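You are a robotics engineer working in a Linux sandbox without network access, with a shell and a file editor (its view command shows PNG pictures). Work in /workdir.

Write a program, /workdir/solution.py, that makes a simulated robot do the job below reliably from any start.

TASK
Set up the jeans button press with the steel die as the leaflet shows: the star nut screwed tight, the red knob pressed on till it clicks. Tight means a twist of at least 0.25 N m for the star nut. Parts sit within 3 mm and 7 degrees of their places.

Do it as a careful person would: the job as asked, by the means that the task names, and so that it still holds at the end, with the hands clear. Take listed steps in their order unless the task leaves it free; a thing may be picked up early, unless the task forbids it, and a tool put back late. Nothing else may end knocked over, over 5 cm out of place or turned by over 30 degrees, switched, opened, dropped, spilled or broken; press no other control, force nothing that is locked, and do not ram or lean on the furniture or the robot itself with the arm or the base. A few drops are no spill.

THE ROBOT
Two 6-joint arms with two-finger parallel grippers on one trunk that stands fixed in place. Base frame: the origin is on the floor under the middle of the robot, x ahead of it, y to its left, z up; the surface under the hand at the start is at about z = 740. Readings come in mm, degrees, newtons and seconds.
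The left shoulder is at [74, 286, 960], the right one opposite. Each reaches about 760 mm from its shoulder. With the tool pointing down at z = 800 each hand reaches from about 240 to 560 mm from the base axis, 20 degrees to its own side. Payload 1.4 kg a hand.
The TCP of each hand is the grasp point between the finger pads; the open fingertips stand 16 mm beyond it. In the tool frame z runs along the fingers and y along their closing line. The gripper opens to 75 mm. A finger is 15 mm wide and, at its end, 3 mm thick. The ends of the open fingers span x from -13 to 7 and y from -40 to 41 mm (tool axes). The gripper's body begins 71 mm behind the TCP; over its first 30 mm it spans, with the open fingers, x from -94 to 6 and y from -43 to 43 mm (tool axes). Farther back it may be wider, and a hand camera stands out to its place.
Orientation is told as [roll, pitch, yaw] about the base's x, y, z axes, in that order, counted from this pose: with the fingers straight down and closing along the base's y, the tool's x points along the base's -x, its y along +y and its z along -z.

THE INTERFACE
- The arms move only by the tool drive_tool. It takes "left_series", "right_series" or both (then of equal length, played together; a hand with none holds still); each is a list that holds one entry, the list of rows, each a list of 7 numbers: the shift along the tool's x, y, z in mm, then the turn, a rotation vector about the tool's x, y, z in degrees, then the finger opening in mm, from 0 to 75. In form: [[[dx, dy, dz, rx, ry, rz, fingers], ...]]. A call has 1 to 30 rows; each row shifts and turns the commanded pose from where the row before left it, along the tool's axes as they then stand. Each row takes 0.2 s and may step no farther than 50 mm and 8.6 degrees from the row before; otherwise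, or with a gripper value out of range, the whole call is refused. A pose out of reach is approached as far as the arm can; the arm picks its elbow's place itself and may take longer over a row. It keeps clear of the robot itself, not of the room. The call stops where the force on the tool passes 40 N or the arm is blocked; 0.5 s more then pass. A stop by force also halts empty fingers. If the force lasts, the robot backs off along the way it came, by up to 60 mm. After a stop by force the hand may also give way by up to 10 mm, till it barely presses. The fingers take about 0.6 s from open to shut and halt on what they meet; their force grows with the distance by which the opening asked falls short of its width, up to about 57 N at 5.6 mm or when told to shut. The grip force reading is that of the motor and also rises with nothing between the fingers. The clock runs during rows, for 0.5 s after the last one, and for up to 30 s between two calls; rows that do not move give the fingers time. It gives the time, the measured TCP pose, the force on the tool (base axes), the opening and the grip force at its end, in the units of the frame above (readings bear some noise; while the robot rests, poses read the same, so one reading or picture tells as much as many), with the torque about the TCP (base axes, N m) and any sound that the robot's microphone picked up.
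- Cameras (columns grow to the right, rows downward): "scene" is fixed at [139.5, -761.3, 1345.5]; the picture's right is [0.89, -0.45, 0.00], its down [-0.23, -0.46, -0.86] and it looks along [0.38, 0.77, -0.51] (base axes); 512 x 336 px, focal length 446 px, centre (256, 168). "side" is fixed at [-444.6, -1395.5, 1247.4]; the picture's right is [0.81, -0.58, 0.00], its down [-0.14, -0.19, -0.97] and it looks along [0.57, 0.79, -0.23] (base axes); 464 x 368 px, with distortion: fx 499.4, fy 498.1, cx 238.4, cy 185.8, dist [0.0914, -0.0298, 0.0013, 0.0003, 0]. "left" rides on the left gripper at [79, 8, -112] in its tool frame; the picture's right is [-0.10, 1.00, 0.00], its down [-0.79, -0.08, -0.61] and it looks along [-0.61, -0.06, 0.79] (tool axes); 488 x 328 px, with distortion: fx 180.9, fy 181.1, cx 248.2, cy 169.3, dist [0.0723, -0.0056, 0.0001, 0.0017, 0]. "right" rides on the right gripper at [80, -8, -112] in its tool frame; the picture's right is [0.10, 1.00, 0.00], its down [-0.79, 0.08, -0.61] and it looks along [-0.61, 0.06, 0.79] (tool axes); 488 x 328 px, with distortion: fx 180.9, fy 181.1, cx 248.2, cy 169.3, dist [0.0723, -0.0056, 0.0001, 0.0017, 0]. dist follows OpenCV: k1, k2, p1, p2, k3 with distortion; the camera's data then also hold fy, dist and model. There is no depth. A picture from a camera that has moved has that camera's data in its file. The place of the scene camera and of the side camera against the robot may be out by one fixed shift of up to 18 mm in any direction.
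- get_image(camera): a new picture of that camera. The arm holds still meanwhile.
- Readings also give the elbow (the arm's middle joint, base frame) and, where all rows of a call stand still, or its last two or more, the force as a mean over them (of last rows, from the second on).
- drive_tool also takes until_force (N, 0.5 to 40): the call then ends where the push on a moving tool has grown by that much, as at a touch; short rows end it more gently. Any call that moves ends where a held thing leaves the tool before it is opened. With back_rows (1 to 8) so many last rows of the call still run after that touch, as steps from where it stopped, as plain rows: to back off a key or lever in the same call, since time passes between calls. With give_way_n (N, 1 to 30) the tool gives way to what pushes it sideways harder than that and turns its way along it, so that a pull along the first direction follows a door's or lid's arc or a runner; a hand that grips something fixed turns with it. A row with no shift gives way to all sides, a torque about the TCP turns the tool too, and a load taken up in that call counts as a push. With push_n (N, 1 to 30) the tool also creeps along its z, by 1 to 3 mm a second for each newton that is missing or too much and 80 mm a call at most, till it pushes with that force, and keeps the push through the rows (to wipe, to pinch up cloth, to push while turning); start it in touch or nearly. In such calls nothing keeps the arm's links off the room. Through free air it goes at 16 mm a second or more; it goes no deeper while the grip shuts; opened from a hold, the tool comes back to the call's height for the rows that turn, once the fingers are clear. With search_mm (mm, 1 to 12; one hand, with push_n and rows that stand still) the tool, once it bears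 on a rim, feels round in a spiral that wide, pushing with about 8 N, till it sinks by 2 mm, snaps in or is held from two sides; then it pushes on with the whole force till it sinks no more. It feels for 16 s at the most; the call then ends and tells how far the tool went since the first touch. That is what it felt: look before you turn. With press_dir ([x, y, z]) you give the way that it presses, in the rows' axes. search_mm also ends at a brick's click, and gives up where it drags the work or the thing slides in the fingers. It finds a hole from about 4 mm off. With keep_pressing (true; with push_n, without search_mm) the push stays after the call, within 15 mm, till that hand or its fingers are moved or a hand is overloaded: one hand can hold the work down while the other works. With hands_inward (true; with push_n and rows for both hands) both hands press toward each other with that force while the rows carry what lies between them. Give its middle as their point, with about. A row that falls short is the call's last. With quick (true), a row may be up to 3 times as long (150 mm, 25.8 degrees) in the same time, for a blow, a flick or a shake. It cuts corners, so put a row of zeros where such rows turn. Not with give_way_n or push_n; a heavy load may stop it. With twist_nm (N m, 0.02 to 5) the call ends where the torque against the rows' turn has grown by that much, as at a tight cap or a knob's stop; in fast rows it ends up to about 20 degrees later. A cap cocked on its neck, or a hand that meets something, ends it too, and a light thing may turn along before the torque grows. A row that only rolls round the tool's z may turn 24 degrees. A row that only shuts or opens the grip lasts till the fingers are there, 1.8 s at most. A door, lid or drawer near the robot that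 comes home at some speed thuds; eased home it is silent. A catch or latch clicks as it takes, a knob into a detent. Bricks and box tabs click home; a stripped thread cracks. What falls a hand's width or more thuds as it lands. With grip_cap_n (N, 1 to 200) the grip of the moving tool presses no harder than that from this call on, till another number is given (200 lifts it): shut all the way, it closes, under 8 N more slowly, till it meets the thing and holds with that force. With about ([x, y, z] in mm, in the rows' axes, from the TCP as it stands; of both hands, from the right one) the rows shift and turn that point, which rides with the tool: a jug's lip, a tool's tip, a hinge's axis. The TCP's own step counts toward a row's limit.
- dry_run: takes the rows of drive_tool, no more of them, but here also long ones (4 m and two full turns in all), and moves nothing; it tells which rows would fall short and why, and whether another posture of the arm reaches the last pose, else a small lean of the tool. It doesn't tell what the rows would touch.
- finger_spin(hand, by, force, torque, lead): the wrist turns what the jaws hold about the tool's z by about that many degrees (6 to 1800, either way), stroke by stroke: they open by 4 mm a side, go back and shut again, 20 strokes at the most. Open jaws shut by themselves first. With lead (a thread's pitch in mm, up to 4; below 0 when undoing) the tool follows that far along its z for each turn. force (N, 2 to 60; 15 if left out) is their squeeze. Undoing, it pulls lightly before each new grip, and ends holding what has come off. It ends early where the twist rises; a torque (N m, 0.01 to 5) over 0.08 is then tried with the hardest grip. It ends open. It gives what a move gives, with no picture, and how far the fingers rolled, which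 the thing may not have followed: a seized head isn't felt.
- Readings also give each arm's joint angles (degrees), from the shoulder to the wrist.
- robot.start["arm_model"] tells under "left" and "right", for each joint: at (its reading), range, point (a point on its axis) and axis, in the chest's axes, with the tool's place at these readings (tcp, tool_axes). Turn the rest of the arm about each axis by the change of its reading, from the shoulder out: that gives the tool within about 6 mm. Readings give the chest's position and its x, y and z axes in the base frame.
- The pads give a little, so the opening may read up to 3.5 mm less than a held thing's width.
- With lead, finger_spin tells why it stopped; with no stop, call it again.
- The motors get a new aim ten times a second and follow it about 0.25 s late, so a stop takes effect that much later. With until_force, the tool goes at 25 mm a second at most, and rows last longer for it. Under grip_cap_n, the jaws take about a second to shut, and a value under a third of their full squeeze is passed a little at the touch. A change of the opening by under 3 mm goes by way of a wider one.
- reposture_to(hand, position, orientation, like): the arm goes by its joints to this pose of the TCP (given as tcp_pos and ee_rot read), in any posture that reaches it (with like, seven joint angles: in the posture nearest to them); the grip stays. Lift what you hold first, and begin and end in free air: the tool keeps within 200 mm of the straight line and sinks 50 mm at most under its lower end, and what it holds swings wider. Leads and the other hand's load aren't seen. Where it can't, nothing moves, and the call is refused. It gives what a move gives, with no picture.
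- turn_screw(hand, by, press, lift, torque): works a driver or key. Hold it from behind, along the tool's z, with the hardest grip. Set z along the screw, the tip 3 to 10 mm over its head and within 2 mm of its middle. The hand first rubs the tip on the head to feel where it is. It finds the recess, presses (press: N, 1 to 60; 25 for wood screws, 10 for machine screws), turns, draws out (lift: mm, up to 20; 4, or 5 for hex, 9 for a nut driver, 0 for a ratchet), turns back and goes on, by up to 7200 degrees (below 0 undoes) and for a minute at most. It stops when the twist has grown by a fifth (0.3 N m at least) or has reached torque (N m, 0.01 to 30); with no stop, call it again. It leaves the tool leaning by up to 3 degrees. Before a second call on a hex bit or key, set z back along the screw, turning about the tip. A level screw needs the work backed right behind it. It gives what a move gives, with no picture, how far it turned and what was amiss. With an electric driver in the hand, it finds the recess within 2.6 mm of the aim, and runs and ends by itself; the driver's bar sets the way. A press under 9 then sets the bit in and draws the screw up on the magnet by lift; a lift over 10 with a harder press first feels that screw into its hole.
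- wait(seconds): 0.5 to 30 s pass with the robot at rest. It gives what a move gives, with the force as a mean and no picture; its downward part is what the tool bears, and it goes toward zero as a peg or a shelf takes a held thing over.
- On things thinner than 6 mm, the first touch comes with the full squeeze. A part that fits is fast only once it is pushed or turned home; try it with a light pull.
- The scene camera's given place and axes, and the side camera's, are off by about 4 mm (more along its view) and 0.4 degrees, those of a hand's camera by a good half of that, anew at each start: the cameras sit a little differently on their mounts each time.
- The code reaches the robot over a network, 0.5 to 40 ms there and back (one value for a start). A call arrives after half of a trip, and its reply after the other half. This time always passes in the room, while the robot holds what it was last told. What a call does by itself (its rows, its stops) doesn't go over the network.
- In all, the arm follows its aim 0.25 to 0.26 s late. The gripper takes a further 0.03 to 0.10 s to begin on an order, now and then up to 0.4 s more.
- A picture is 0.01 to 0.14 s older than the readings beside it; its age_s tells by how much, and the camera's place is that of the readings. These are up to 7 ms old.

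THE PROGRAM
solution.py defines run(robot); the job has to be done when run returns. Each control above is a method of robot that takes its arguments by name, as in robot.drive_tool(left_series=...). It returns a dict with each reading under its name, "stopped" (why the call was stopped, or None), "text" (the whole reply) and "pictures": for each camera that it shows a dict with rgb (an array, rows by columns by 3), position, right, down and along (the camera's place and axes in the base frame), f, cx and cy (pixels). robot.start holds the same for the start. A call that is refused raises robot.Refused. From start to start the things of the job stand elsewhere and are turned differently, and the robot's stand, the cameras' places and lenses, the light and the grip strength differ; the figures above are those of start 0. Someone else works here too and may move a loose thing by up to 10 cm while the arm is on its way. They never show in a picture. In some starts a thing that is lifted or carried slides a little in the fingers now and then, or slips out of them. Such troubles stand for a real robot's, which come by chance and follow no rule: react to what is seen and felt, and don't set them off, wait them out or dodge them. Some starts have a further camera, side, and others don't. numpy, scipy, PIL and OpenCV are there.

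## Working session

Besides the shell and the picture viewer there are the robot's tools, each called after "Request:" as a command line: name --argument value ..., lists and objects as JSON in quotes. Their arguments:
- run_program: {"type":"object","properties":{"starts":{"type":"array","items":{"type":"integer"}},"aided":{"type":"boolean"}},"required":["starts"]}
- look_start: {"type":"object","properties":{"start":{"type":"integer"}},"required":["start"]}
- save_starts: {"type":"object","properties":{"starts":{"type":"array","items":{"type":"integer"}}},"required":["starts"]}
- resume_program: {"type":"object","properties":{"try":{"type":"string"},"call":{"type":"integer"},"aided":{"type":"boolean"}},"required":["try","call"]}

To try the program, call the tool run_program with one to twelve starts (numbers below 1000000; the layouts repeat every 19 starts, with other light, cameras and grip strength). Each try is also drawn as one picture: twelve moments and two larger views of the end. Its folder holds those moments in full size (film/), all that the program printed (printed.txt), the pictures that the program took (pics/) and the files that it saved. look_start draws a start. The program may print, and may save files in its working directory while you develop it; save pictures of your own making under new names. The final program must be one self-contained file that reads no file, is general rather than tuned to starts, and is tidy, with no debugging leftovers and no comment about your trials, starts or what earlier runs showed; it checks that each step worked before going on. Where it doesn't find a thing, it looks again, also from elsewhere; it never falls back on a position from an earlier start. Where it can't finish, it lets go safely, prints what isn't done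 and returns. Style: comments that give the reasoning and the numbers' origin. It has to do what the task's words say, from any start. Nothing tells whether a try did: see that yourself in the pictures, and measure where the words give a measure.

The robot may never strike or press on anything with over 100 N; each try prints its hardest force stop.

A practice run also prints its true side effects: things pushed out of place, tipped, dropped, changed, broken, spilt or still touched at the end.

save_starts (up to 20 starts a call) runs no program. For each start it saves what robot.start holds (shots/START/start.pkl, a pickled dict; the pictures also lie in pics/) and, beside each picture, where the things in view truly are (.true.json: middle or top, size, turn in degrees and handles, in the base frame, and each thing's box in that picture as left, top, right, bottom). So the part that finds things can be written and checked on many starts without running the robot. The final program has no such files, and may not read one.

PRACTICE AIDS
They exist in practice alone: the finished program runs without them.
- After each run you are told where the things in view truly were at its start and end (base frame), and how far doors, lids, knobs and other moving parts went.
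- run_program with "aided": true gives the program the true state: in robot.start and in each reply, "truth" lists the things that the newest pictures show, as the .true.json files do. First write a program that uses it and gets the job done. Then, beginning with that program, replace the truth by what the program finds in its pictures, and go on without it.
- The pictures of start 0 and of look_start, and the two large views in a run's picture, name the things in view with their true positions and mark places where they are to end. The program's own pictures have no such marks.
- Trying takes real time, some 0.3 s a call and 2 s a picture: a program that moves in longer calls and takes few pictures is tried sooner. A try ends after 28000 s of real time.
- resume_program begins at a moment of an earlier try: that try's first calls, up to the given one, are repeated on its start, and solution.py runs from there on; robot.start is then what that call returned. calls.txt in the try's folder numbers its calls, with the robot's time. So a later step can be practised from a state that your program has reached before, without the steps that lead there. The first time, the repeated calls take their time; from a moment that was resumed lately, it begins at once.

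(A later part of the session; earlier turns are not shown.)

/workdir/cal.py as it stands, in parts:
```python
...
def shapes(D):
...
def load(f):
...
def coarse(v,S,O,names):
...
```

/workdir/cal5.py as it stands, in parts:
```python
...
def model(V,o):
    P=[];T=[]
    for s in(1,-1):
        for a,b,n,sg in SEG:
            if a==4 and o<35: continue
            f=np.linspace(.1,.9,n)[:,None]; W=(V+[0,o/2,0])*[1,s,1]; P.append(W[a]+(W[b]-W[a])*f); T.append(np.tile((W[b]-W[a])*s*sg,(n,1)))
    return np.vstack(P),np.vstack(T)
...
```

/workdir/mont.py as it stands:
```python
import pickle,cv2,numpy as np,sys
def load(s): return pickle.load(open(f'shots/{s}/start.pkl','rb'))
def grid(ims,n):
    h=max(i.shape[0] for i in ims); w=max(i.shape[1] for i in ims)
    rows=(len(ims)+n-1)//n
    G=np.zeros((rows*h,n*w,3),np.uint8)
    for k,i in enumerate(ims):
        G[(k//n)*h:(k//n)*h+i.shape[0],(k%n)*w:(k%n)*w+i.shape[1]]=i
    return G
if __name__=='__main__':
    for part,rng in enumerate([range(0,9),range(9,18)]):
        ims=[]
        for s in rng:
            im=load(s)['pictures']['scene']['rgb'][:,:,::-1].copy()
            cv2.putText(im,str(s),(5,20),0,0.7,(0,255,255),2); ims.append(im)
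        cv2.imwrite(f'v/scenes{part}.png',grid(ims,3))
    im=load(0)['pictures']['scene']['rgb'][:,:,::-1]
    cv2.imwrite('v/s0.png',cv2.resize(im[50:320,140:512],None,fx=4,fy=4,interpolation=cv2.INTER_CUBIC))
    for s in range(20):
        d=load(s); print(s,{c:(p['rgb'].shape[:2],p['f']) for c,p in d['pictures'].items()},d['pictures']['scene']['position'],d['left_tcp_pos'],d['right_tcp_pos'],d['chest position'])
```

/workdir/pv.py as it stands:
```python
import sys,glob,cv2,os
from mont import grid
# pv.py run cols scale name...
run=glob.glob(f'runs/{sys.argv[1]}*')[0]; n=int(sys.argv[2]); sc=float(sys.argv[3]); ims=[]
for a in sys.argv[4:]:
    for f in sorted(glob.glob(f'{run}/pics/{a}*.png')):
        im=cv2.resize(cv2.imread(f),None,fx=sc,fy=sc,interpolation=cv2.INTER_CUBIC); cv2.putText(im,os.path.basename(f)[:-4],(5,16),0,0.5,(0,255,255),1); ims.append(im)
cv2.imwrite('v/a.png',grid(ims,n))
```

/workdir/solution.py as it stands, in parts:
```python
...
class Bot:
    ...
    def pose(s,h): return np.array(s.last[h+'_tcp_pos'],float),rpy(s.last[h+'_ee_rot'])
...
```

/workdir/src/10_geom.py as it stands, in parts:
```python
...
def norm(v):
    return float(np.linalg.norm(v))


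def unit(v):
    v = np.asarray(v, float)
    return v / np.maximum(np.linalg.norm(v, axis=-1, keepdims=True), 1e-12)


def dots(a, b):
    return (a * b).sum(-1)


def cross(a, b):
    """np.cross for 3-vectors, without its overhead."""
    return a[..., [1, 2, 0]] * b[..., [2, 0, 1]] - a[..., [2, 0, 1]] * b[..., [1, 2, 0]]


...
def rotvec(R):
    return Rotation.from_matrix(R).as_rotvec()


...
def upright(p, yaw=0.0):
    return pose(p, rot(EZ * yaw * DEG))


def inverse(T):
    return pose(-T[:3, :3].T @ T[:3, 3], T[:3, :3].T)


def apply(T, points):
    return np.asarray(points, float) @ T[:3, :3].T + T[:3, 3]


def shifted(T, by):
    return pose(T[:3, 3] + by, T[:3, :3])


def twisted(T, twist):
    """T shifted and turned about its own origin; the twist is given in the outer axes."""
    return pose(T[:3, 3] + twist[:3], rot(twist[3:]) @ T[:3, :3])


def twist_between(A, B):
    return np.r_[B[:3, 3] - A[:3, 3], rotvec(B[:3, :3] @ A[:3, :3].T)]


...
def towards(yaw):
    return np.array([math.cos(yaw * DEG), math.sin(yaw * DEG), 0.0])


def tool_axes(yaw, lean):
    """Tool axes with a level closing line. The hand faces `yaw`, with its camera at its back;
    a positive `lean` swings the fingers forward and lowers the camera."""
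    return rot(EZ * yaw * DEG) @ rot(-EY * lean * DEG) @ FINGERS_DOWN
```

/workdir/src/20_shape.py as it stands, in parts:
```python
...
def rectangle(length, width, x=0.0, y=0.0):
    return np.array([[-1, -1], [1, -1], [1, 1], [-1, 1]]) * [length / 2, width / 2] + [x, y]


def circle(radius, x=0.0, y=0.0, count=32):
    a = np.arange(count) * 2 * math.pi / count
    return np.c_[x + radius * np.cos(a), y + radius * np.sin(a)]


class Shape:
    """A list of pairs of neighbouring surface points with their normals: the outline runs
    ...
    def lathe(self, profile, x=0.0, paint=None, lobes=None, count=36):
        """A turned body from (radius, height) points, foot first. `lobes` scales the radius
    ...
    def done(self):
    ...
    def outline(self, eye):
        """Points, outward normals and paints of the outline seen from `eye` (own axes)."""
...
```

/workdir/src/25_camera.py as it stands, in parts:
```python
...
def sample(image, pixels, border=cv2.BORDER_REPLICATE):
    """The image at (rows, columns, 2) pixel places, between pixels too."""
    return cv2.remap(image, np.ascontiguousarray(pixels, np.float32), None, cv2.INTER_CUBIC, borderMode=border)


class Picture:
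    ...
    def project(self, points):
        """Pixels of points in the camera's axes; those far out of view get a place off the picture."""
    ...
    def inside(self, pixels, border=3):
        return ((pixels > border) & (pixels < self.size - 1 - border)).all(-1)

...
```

```bash
cd /workdir
cat > src/30_kin.py <<'E'
# ----------------------------------------------------------------------------------------------
# Kinematics of one arm: a swivel, three pitch joints, a sideways wrist joint and a roll.
# ----------------------------------------------------------------------------------------------
MOVING_JOINTS = [0, 1, 3, 4, 5, 6]      # the third of the seven readings is a stand-in


class Linkage:
    def __init__(self, model, chest_position, side):
        self.side = side
        at = np.array(model["at"], float)[MOVING_JOINTS] * DEG
        points = np.array(model["point"], float)[MOVING_JOINTS] + chest_position
        axes = unit(np.array(model["axis"], float)[MOVING_JOINTS])
        self.limits = np.array(model["range"], float)[MOVING_JOINTS]
        self.foot = np.r_[points[0, :2], points[1, 2]]
        self.shoulder = norm(points[1] - self.foot)
        upper, fore = points[2] - points[1], points[3] - points[2]
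        self.lengths = np.array([norm(upper), norm(fore)])
        self.straight = at[2] - math.acos(unit(upper) @ unit(fore))      # elbow reading, arm stretched
        wrist = points[4] + axes[4] * ((points[5] - points[4]) @ axes[4])
        self.drop = norm(wrist - points[3])
        self.hand = np.array(model["tool_axes"]) @ (np.array(model["tcp"]) + chest_position - wrist)

    def forward(self, q):
        """Joint angles (degrees) -> the tool's pose, and a point and the axis of each joint."""
        a, s = np.asarray(q) * DEG, self.side
        out = towards(-s * q[0])
        pitch = cross(EZ, out)
        upper, fore, link = (math.sin(t) * out + math.cos(t) * EZ
                             for t in (a[1], a[1] + a[2] - self.straight, a[1] + a[2] + a[3]))
        shoulder = self.foot + self.shoulder * out
        elbow = shoulder + self.lengths[0] * upper
        knuckle = elbow + self.lengths[1] * fore
        wrist = knuckle + self.drop * link
        x = cross(pitch, link)
        z = math.sin(a[4]) * link - s * math.cos(a[4]) * pitch
        turned = math.cos(a[5]) * x - s * math.sin(a[5]) * cross(z, x)
        R = np.array([turned, cross(z, turned), z]).T
        return (pose(wrist + R @ self.hand, R), np.array([self.foot, shoulder, elbow, knuckle, wrist, wrist]),
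                np.array([-s * EZ, pitch, pitch, pitch, -s * x, -s * z]))

    def joints(self, T):
        """Tool poses (..., 4, 4) -> joint angles with the elbow up. Beyond the arm's reach the
        elbow angle goes on falling, so that `slack` turns negative."""
        R, s = T[..., :3, :3], self.side
        wrist = T[..., :3, 3] - R @ self.hand - self.foot
        out = unit(wrist * [1, 1, 0])
        pitch = cross(EZ, out)
        z = R[..., 2]
        total = np.arctan2(dots(z, out), z[..., 2]) % (2 * math.pi)
        r = dots(wrist, out) - self.shoulder - self.drop * np.sin(total)
        h = wrist[..., 2] - self.drop * np.cos(total)
        upper, fore = self.lengths
        cosine = (r * r + h * h - upper ** 2 - fore ** 2) / (2 * upper * fore)
        bend = np.arccos(np.clip(cosine, -1, 1))
        lift = np.arctan2(r, h) - np.arctan2(fore * np.sin(bend), upper + fore * np.cos(bend))
        x = np.cos(total)[..., None] * out - np.sin(total)[..., None] * EZ
        return np.stack([-s * np.arctan2(out[..., 1], out[..., 0]), lift,
                         bend + self.straight - np.maximum(cosine - 1, 0), total - lift - bend - self.straight,
                         np.arccos(np.clip(-s * dots(z, pitch), -1, 1)),
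                         -s * np.arctan2(dots(R[..., 0], cross(z, x)), dots(R[..., 0], x))], -1) / DEG

    def slack(self, q):
        """Degrees left to the nearest joint limit. Within 12 degrees of straight the elbow gains
        under 3 mm of reach and the arm no longer follows its rows."""
        low = self.limits[:, 0].copy()
        low[2] = self.straight / DEG + 12
        return np.minimum(q - low, self.limits[:, 1] - q).min(-1)

    def jacobian(self, q, point):
        """The twist at `point` for one radian at each joint."""
        _, points, axes = self.forward(q)
        return np.c_[cross(axes, point - points), axes].T


E
cat > src/e4.py <<'E'
import pickle
def run(robot):
    st=robot.start; h='left'; K=Linkage(st['arm_model'][h],np.array(st['chest position']),1); S={'last':st}; LOG=[]
    np.set_printoptions(precision=2,suppress=True,linewidth=200)
    def read(): l=S['last']; return pose(l[h+'_tcp_pos'],Rotation.from_euler('xyz',l[h+'_ee_rot'],degrees=True).as_matrix()@FINGERS_DOWN)
    S['aim']=read(); print(K.joints(read()),st[h+'_joint angles'],K.hand,K.drop,K.straight/DEG)
    def go(T,tag,o=0,still=0,step=30,**kw):
        A=S['aim']; d=twist_between(A,T); n=int(max(1,np.ceil(norm(d[:3])/step),np.ceil(norm(d[3:])/DEG/7))); rows=[]; prev=A
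        for k in range(n):
            B=twisted(A,d*(k+1)/n); r=inverse(prev)@B; prev=B; rows.append([*map(float,r[:3,3]),*map(float,rotvec(r[:3,:3])/DEG),o])
        S['last']=l=robot.drive_tool(left_series=[rows+[[0]*6+[o]]*still],**kw); S['aim']=T
        if l['stopped']: print('STOP',l['stopped'])
        LOG.append((tag,T,read(),{k:v for k,v in l.items() if k.startswith(h)}))
    go(pose([330,250,950],tool_axes(0,15)),'m')
    rng=np.random.default_rng(0)
    for mode in range(3):
      for k in range(6):
        T=pose([rng.uniform(400,480),rng.uniform(50,200),rng.uniform(850,900)],tool_axes(rng.uniform(-50,10),rng.uniform(20,35)))
        go(shifted(T,[0,0,25]),'m'); go(T,'m'); o=[]
        for i in range(7):
            e=twist_between(read(),T); o.append(norm(e[:3])); go(twisted(S['aim'],e*(1,.6,0)[mode]),f's{mode}')
        print(mode,np.array(o))
    for p,y,l in (([420,230,775],-10,20),([500,230,770],-60,30)):
        go(pose(np.array(p)+[0,0,100],tool_axes(y,l)),'m'); T=pose(p,tool_axes(y,l)); go(T,'m')
        for k in range(16):
            go(shifted(S['aim'],[0,0,-3]),'push',still=2); print(twist_between(S['aim'],read())[:3],read()[:3,3],S['last'][h+'_force'],S['last'][h+'_ft_torque'],K.joints(S['aim'])-K.joints(read()))
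            if abs(S['last'][h+'_force'][2])>25: break
        for k in range(2): go(S['aim'],'hold',still=8); print(twist_between(S['aim'],read())[:3],S['last'][h+'_force'])
        go(shifted(T,[0,0,60]),'m'); print(twist_between(S['aim'],read())[:3])
    pickle.dump((st['arm_model'][h],st['chest position'],LOG),open('log.pkl','wb'))
E
cat src/00* src/10* src/30* src/e4.py > solution.py
```

```text
(no output)
```

Request:
run_program --starts '[0]'

```text
start 0: the program ran to its end; ended at 186 s after 205 calls; force stops 0; side effects: none; picture: runs/005_start0/film.png
truly, at the start (base frame, mm): steel die middle [489.0, -72.0, 753.0], turned -69.0 degrees; guide ring middle [391.0, -61.0, 749.0], turned -36.0 degrees; square riser middle [575.0, 102.0, 765.0], turned -31.0 degrees; press head middle [358.0, 78.0, 754.0], turned -141.0 degrees; return spring middle [346.0, -170.0, 754.0], turned -78.0 degrees; ram middle [455.0, -171.0, 787.0], turned -143.0 degrees; star nut middle [317.0, -236.0, 750.0], turned -116.0 degrees; palm knob middle [316.0, -66.0, 756.0], turned -134.0 degrees; eyelet die middle [506.0, -196.0, 771.0], turned -84.0 degrees; die block middle [506.0, -196.0, 755.0], turned -84.0 degrees; yellow t-shirt middle [406.0, -387.0, 761.0], its own corners (two of the hem, then the upper outer ends) [[339.0, -349.0, 742.0], [456.0, -472.0, 742.0], [464.0, -439.0, 780.0], [356.0, -282.0, 741.0]], the middle of its top edge [503.0, -406.0, 744.0], 24% lying open
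truly, at the end (base frame, mm): steel die middle [489.0, -72.0, 753.0], turned -69.0 degrees; guide ring middle [391.0, -61.0, 749.0], turned -36.0 degrees; square riser middle [575.0, 102.0, 765.0], turned -31.0 degrees; press head middle [358.0, 78.0, 754.0], turned -141.0 degrees; return spring middle [346.0, -170.0, 754.0], turned -78.0 degrees; ram middle [455.0, -171.0, 787.0], turned -143.0 degrees; star nut middle [317.0, -236.0, 750.0], turned -116.0 degrees; palm knob middle [316.0, -66.0, 756.0], turned -134.0 degrees; eyelet die middle [506.0, -196.0, 771.0], turned -84.0 degrees; die block middle [506.0, -196.0, 755.0], turned -84.0 degrees; yellow t-shirt middle [406.0, -387.0, 761.0], its own corners (two of the hem, then the upper outer ends) [[339.0, -349.0, 742.0], [456.0, -472.0, 742.0], [464.0, -439.0, 780.0], [356.0, -282.0, 741.0]], the middle of its top edge [503.0, -406.0, 744.0], 24% lying open; leaflet middle [741.0, -138.0, 873.0], turned -90.0 degrees
2  0.3 18.3] [421.2 230.3 757.3] [-4.2, 1.0, 12.8] [0.02, 0.07, -0.01] [ 0.04  3.21  0.31 -3.12 -0.06  0.13]
[ 1.1 -0.1 21.1] [421.1 229.9 757.1] [-6.8, 1.6, 16.3] [0.04, 0.07, 0.0] [-0.03  3.66  0.47 -3.83 -0.08  0.07]
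[ 0.9 -0.5 23.7] [420.9 229.5 756.7] [-6.5, 1.3, 18.4] [0.0, 0.12, 0.01] [-0.1   4.15  0.46 -4.32 -0.1   0.  ]
[ 1.   0.  26.5] [421.  230.  756.5] [-6.8, 1.0, 19.4] [0.04, 0.11, 0.03] [-0.01  4.67  0.49 -4.86 -0.08  0.08]
[ 0.9 -0.3 29.3] [420.9 229.7 756.3] [-7.9, 1.8, 22.6] [-0.03, 0.11, -0.01] [-0.07  5.19  0.5  -5.39 -0.09  0.03]
[ 0.9 -0.3 29.3] [-7.7, 1.7, 22.4]
[ 0.9 -0.3 29.3] [-8.5, 1.6, 22.9]
[-3.3 -0.5 -1.3]
[ 0.3 -0.3  2.9] [500.3 229.7 769.9] [-0.2, 0.4, 1.6] [0.0, 0.02, -0.01] [-0.05  0.57 -0.34  0.22 -0.07 -0.32]
[0.4 0.2 3.3] [500.4 230.2 767.3] [1.0, 0.0, 0.3] [0.0, 0.04, 0.04] [-0.01  0.58 -0.22  0.01 -0.14 -0.25]
[-0.2 -0.1  3.6] [499.8 229.9 764.6] [0.1, 0.0, 0.7] [0.0, 0.08, 0.02] [-0.03  0.67 -0.29 -0.08 -0.09 -0.24]
[ 0.  -0.2  3.5] [500.  229.8 761.5] [0.8, 0.1, 0.3] [0.01, 0.05, 0.0] [-0.05  0.63 -0.24 -0.09 -0.09 -0.25]
[0.1 0.1 3.4] [500.1 230.1 758.4] [0.4, -0.2, 0.1] [0.0, -0.01, 0.04] [-0.01  0.62 -0.26 -0.03 -0.11 -0.32]
[ 0.8 -0.1  5.5] [500.8 229.9 757.5] [-0.8, -0.9, 1.7] [0.06, 0.01, 0.03] [-0.01  0.86 -0.14 -0.28 -0.06 -0.28]
[0.8 0.  8.2] [500.8 230.  757.2] [-1.5, -0.2, 3.8] [0.07, 0.02, 0.0] [ 0.    1.24 -0.08 -0.73 -0.06 -0.27]
[ 0.8 -0.1 11. ] [500.8 229.9 757. ] [-3.1, 0.0, 5.5] [0.09, 0.0, 0.02] [-0.01  1.64 -0.02 -1.17 -0.06 -0.28]
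[ 1.  -0.1 14.1] [501.  229.9 757.1] [-4.3, 1.2, 5.6] [0.05, 0.02, -0.01] [-0.01  2.05  0.1  -1.71 -0.06 -0.28]
[ 1.  -0.1 16.9] [501.  229.9 756.9] [-3.9, 0.6, 7.5] [0.09, 0.01, 0.01] [ 0.04  2.44  0.14 -2.14  0.06 -0.33]
[ 1.  -0.5 19.7] [501.  229.5 756.7] [-4.5, 1.1, 8.8] [0.08, 0.0, 0.0] [ 0.01  2.8   0.29 -2.71  0.11 -0.32]
[ 0.6 -0.6 22.2] [500.6 229.4 756.2] [-5.7, 2.1, 10.7] [0.1, 0.03, -0.02] [-0.01  3.24  0.18 -3.03  0.11 -0.34]
[ 0.7 -1.4 24.9] [500.7 228.6 755.9] [-6.6, 2.1, 13.6] [0.08, 0.07, -0.03] [ 0.16  3.47  0.41 -3.62  0.83 -0.4 ]
[ 0.7 -1.8 27.7] [500.7 228.2 755.7] [-6.9, 3.1, 14.0] [0.12, 0.02, -0.04] [ 0.11  3.89  0.42 -3.97  0.78 -0.73]
[ 0.7 -1.7 30.5] [500.7 228.3 755.5] [-6.3, 1.5, 15.6] [0.05, 0.12, -0.03] [ 0.32  4.25  0.44 -4.39  1.32 -0.79]
[ 0.8 -1.5 33.2] [500.8 228.5 755.2] [-7.5, 3.6, 17.1] [0.05, 0.06, -0.05] [ 0.34  4.67  0.43 -4.76  1.3  -0.87]
[ 0.8 -1.5 33.2] [-7.4, 2.3, 16.3]
[ 0.8 -1.5 33.2] [-7.2, 1.6, 17.1]
[-1.4 -3.2 -2.2]
```

```bash
cd /workdir; head -38 runs/005*/printed.txt
```

```text
[46.18 21.76 73.1  84.71 89.72 45.98] [46.2, 21.7, 0.0, 73.1, 84.7, 89.7, 46.0] [ 44.03   0.02 166.26] 74.00266508999223 13.785107093961
0 [3.56 0.24 0.28 1.05 0.63 1.38 1.29]
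0 [3.61 1.46 1.06 0.91 0.23 1.43 0.99]
0 [3.19 0.73 0.81 0.39 1.21 1.52 1.38]
0 [3.65 0.37 1.19 1.22 0.58 0.41 0.81]
0 [1.65 0.65 0.65 0.77 0.67 0.75 1.41]
0 [5.51 1.39 0.9  0.7  1.65 1.1  1.96]
1 [4.05 1.83 1.36 1.67 1.84 1.63 1.77]
1 [4.73 1.27 1.26 1.64 1.3  1.   0.95]
1 [5.22 1.68 0.49 1.39 1.31 1.16 1.16]
1 [3.35 1.85 0.64 0.92 1.27 0.54 0.29]
1 [3.42 1.08 0.66 0.48 0.86 2.22 1.05]
1 [3.27 1.33 1.62 1.11 0.78 0.78 0.5 ]
2 [3.47 3.74 3.74 3.74 3.67 3.67 3.67]
2 [3.54 3.63 3.64 3.64 3.54 3.54 3.54]
2 [4.46 3.68 3.68 3.6  3.6  3.52 3.52]
2 [3.26 3.45 3.35 3.35 3.35 3.25 3.25]
2 [3.24 3.54 3.54 3.54 3.44 3.44 3.42]
2 [4.36 4.58 4.49 4.49 4.46 4.46 4.38]
[0.4 0.2 3.3] [420.4 230.2 775.3] [0.0, 0.7, 0.9] [0.01, 0.01, 0.05] [-0.    0.63 -0.1  -0.24 -0.07  0.09]
[0.7 0.2 2.9] [420.7 230.2 771.9] [0.5, -0.1, 1.1] [-0.01, 0.02, 0.02] [ 0.01  0.53 -0.04 -0.19 -0.07  0.1 ]
[1.1 0.  3.4] [421.1 230.  769.4] [0.0, 0.4, 0.9] [-0.04, 0.01, 0.02] [-0.01  0.54  0.09 -0.34 -0.07  0.09]
[-0.3  0.2  2.6] [419.7 230.2 765.6] [0.0, 0.1, 0.7] [-0.01, -0.01, 0.01] [-0.02  0.59 -0.22 -0.17 -0.08  0.07]
[0.1 0.3 3.2] [420.1 230.3 763.2] [-1.0, -0.4, 0.1] [-0.02, 0.04, -0.03] [ 0.01  0.63 -0.1  -0.33 -0.07  0.1 ]
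[0.1 0.3 3.5] [420.1 230.3 760.5] [0.1, 0.2, -0.4] [-0.02, 0.04, -0.01] [ 0.01  0.63  0.02 -0.55 -0.06  0.1 ]
[1.1 0.4 4.3] [421.1 230.4 758.3] [-0.1, 0.0, 1.1] [-0.01, 0.03, -0.01] [ 0.05  0.78 -0.05 -0.33 -0.05  0.15]
[1.1 0.4 7. ] [421.1 230.4 758. ] [-0.4, 0.3, 4.1] [0.05, 0.05, 0.0] [ 0.05  1.24  0.03 -0.87 -0.05  0.15]
[1.3 0.4 9.6] [421.3 230.4 757.6] [-1.9, -0.7, 6.4] [0.02, 0.07, -0.01] [ 0.05  1.66  0.15 -1.41 -0.09  0.05]
[ 1.3  0.2 12.4] [421.3 230.2 757.4] [-2.3, 0.4, 9.1] [0.04, 0.07, 0.02] [ 0.03  2.15  0.23 -1.97 -0.06  0.12]
[ 1.3  0.1 15.2] [421.3 230.1 757.2] [-3.2, -0.3, 10.8] [0.05, 0.07, -0.03] [ 0.01  2.64  0.29 -2.53 -0.07  0.11]
[ 1.2  0.3 18.3] [421.2 230.3 757.3] [-4.2, 1.0, 12.8] [0.02, 0.07, -0.01] [ 0.04  3.21  0.31 -3.12 -0.06  0.13]
[ 1.1 -0.1 21.1] [421.1 229.9 757.1] [-6.8, 1.6, 16.3] [0.04, 0.07, 0.0] [-0.03  3.66  0.47 -3.83 -0.08  0.07]
[ 0.9 -0.5 23.7] [420.9 229.5 756.7] [-6.5, 1.3, 18.4] [0.0, 0.12, 0.01] [-0.1   4.15  0.46 -4.32 -0.1   0.  ]
[ 1.   0.  26.5] [421.  230.  756.5] [-6.8, 1.0, 19.4] [0.04, 0.11, 0.03] [-0.01  4.67  0.49 -4.86 -0.08  0.08]
[ 0.9 -0.3 29.3] [420.9 229.7 756.3] [-7.9, 1.8, 22.6] [-0.03, 0.11, -0.01] [-0.07  5.19  0.5  -5.39 -0.09  0.03]
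[ 0.9 -0.3 29.3] [-7.7, 1.7, 22.4]
[ 0.9 -0.3 29.3] [-8.5, 1.6, 22.9]
[-3.3 -0.5 -1.3]
```

```bash
cd /workdir; cat > t1.py <<'E'
import pickle,glob
for f in ['00_head','10_geom','30_kin']: exec(open(f'src/{f}.py').read())
np.set_printoptions(precision=2,suppress=True,linewidth=200)
m,c,L=pickle.load(open(glob.glob('runs/005*/log.pkl')[0],'rb')); K=Linkage(m,np.array(c),1)
E=[];Tq=[]
for i,(tag,A,R,l) in enumerate(L):
    if tag=='s0' and i<21: print('dcmd',K.joints(A)-K.joints(L[i-1][1]),'dq',K.joints(R)-K.joints(L[i-1][2]),'lag',K.joints(A)-K.joints(R),twist_between(R,A)[:3])
    if tag in('push','hold'):
        q=K.joints(R); E.append((K.joints(A)-q)*DEG); Tq.append(-K.jacobian(q,R[:3,3]).T@np.r_[np.array(l['left_force'])/1000,l['left_ft_torque']])
E=np.array(E);Tq=np.array(Tq)
for j in range(6): f=np.polyfit(E[:,j],Tq[:,j],1); print(j,f,(np.polyval(f,E[:,j])-Tq[:,j]).std().round(3))
E
python3 t1.py
```

```text
dcmd [ 0.05  0.36  0.16 -0.22 -0.52 -0.37] dq [-0.05  0.37  0.11 -0.1  -0.76 -0.46] lag [ 0.16  0.34  0.23 -0.35 -0.28 -0.27] [-1.39 -1.36 -3.1 ]
dcmd [ 0.1  -0.02  0.06 -0.13  0.23  0.1 ] dq [ 0.   -0.01 -0.01  0.02  0.    0.  ] lag [ 0.26  0.32  0.3  -0.49 -0.05 -0.17] [-1.33 -1.6  -3.25]
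dcmd [ 0.1  -0.01  0.07 -0.15  0.24  0.1 ] dq [ 0.11  0.18 -0.02 -0.08  0.09  0.07] lag [ 0.25  0.13  0.39 -0.56  0.1  -0.14] [-1.07 -1.23 -2.31]
dcmd [-0.   -0.19  0.1  -0.07  0.15  0.02] dq [-0.01 -0.05 -0.01 -0.07  0.05  0.02] lag [ 0.26 -0.01  0.5  -0.56  0.19 -0.14] [-1.32 -0.86 -1.86]
dcmd [ 0.01 -0.14  0.11  0.    0.09  0.  ] dq [ 0.21  0.    0.15 -0.1   0.45  0.  ] lag [ 0.05 -0.16  0.46 -0.45 -0.17 -0.14] [-0.96 -0.39 -0.61]
dcmd [-0.21 -0.15 -0.04  0.1  -0.36  0.  ] dq [-0.38 -0.03  0.03 -0.01 -0.58 -0.07] lag [ 0.22 -0.28  0.39 -0.34  0.05 -0.07] [-1.1  -1.12  0.44]
dcmd [ 0.17 -0.12 -0.08  0.11  0.22  0.07] dq [ 0.38 -0.06  0.26 -0.26  0.18  0.  ] lag [ 0.   -0.33  0.06  0.04  0.09 -0.  ] [0.26 0.14 2.09]
dcmd [-0.14  0.41  0.06 -0.17  0.33  0.08] dq [-0.17  0.48  0.26 -0.41  0.44 -0.04] lag [-0.11  0.33 -0.14  0.07  0.21  0.2 ] [ 0.54  1.19 -1.75]
dcmd [ 0.03 -0.08 -0.2   0.24 -0.12  0.12] dq [-0.   -0.05  0.04 -0.09 -0.03  0.24] lag [-0.08  0.31 -0.37  0.4   0.12  0.08] [ 0.46  0.79 -0.78]
dcmd [ 0.03 -0.02 -0.24  0.33 -0.09 -0.12] dq [-0.1   0.14 -0.59  0.84 -0.13 -0.15] lag [ 0.05  0.14 -0.03 -0.11  0.17  0.1 ] [ 0.38 -0.12 -0.7 ]
dcmd [ 0.13 -0.16  0.35 -0.51  0.04  0.02] dq [ 0.16 -0.04  0.02 -0.07  0.14  0.05] lag [ 0.02  0.02  0.3  -0.54  0.07  0.08] [ 0.4  -0.12 -0.93]
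dcmd [-0.03 -0.13  0.33 -0.43 -0.1  -0.02] dq [ 0.18 -0.13  0.49 -0.86  0.07  0.04] lag [-0.2   0.02  0.14 -0.12 -0.1   0.01] [ 0.12  1.27 -0.75]
dcmd [-0.21  0.   -0.16  0.42 -0.17 -0.07] dq [-0.3  -0.01  0.05  0.15 -0.17 -0.08] lag [-0.1   0.03 -0.07  0.15 -0.1   0.02] [-0.06  0.57 -0.08]
dcmd [ 0.09  0.01 -0.21  0.27  0.    0.01] dq [ 0.05  0.03  0.03 -0.06  0.03  0.04] lag [-0.06  0.   -0.31  0.49 -0.12 -0.01] [-0.14  0.16  0.9 ]
0 [62.55  0.05] 0.252
1 [73.89 -0.54] 0.242
2 [65.42  0.32] 0.29
3 [13.07  0.03] 0.144
4 [14.33  0.04] 0.083
5 [12.51 -0.02] 0.037
```

```bash
cd /workdir
cat > src/22_parts.py <<'E'
# Sizes in mm, measured by fitting these outlines to hand-camera pictures. Each part's origin is
# the middle of its underside. The base's lies under the die hole, with x toward the post; the
# head's x runs from its round hole to its square one.
TABLE_Z = 740.0
PLATE_TOP, POST_X, POST_TOP, STUD_TOP = 20.0, 76.0, 97.0, 105.0


def base_shape():
    shape = Shape(BLUE).box(145, 80, 0, PLATE_TOP, 37.4, rounding=2.2).rim(circle(7.3, count=20), PLATE_TOP)
    for x in (-10, 85):
        for y in (-49, 49):
            shape.box(24, 26, 0, 8, x, y)
    shape.box(17.8, 17.8, PLATE_TOP - 3, POST_TOP, POST_X, paint=STEEL)
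    return shape.lathe([(4.8, POST_TOP - 2), (4.8, STUD_TOP)], POST_X, STEEL, count=16)


SHAPES = {name: shape.done() for name, shape in {
    "base": base_shape(),
    "block": Shape(WOOD).box(160.2, 48.3, 0, 30.2).box(170, 64, 0, 3.8, rounding=0.3),
    "die": Shape(STEEL).lathe([(6, 0), (6, 10), (11, 10), (11, 23), (7, 25), (1, 26)], count=32),
    "ring": Shape(BRASS).lathe([(16, 0), (16, 17.7)], count=48),
    "riser": Shape(DARK).box(31.9, 31.9, 0, 51, rounding=2.3).rim(rectangle(20.2, 20.2), 51),
    "head": (Shape(BLUE).box(111.7, 35.8, 0, 28, rounding=2.9)
             .rim(rectangle(18.5, 18.5, POST_X / 2), 28).rim(circle(10.8, -POST_X / 2), 28)),
    "nut": (Shape(DARK).lathe([(11, 0), (11, 10)], count=24)
            .lathe([(22.8, 10), (22.8, 19.7)], lobes=lambda a: 0.887 + 0.113 * np.cos(6 * a), count=72)),
    "spring": Shape(STEEL).lathe([(9, 0), (9, 28)], count=28),
    "ram": Shape(STEEL).lathe([(6, 0), (6, 62), (12, 62), (12, 76), (5, 76), (5, 86)], count=28),
    "knob": Shape(RED).lathe([(11.5, 0), (11.5, 7), (17.2, 12), (19.1, 17), (19.5, 22), (18.7, 26),
                              (15, 30), (6, 32.3), (1, 33)], count=48),
}.items()}


E
cat > t1.py <<'E'
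from cal2 import *
exec(open('src/22_parts.py').read())
ims=[]
for n,k,half in [('steel die','die',20),('return spring','spring',22),('ram','ram',50),('star nut','nut',28),('palm knob','knob',26),('post','base',22)]:
    cand=[]
    for f,(O,O0,V,T) in R.items():
        if n=='post': X=O['base']; c=apply(X,[76,0,92])
        else:
            t=T[n]; X=upright(t['centre'][:2]+[t['foot_top_z'][0]],t['yaw']+90); c=np.array(t['centre'])
            if t['tilt']: continue
        sc=Picture('scene',pickle.load(open(f,'rb'))[0]['pictures']['scene']); sc.mask=np.zeros(sc.rgb.shape[:2]); coarse(sc,shapes(D),O,list(O))
        for v in V+[sc]:
            d=apply(inverse(v.T),c); u=v.project(d); el=unit(v.T[:3,3]-c)[2]
            if v.inside(u,20) and not v.mask[int(u[1]),int(u[0])]: cand.append((d[2]/v.focal[0]/(1-el**2)**.8,v,X,c))
    cand.sort(key=lambda a:a[0])
    for _,v,X,c in cand[:6]:
        z=unit(c-v.T[:3,3]); x=unit(cross(z,EZ)); y=cross(z,x); g=np.linspace(-half,half,250); P=c+g[None,:,None]*x+g[:,None,None]*y
        im=sample(v.rgb[:,:,::-1].copy(),v.project(apply(inverse(v.T),P))); Q=apply(X,SHAPES[k].outline(apply(inverse(X),v.T[:3,3]))[0])-v.T[:3,3]; Q=Q/(Q@z)[:,None]*norm(c-v.T[:3,3])
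        for a,b in zip(Q@x,Q@y): cv2.circle(im,(int((a+half)/half*124.5*16),int((b+half)/half*124.5*16)),12,(0,255,0) if k=='knob' else (0,0,255),-1,cv2.LINE_AA,4)
        ims.append(im)
cv2.imwrite('v/a.png',grid(ims,6))
E
python3 t1.py
```

```text
(no output)
```

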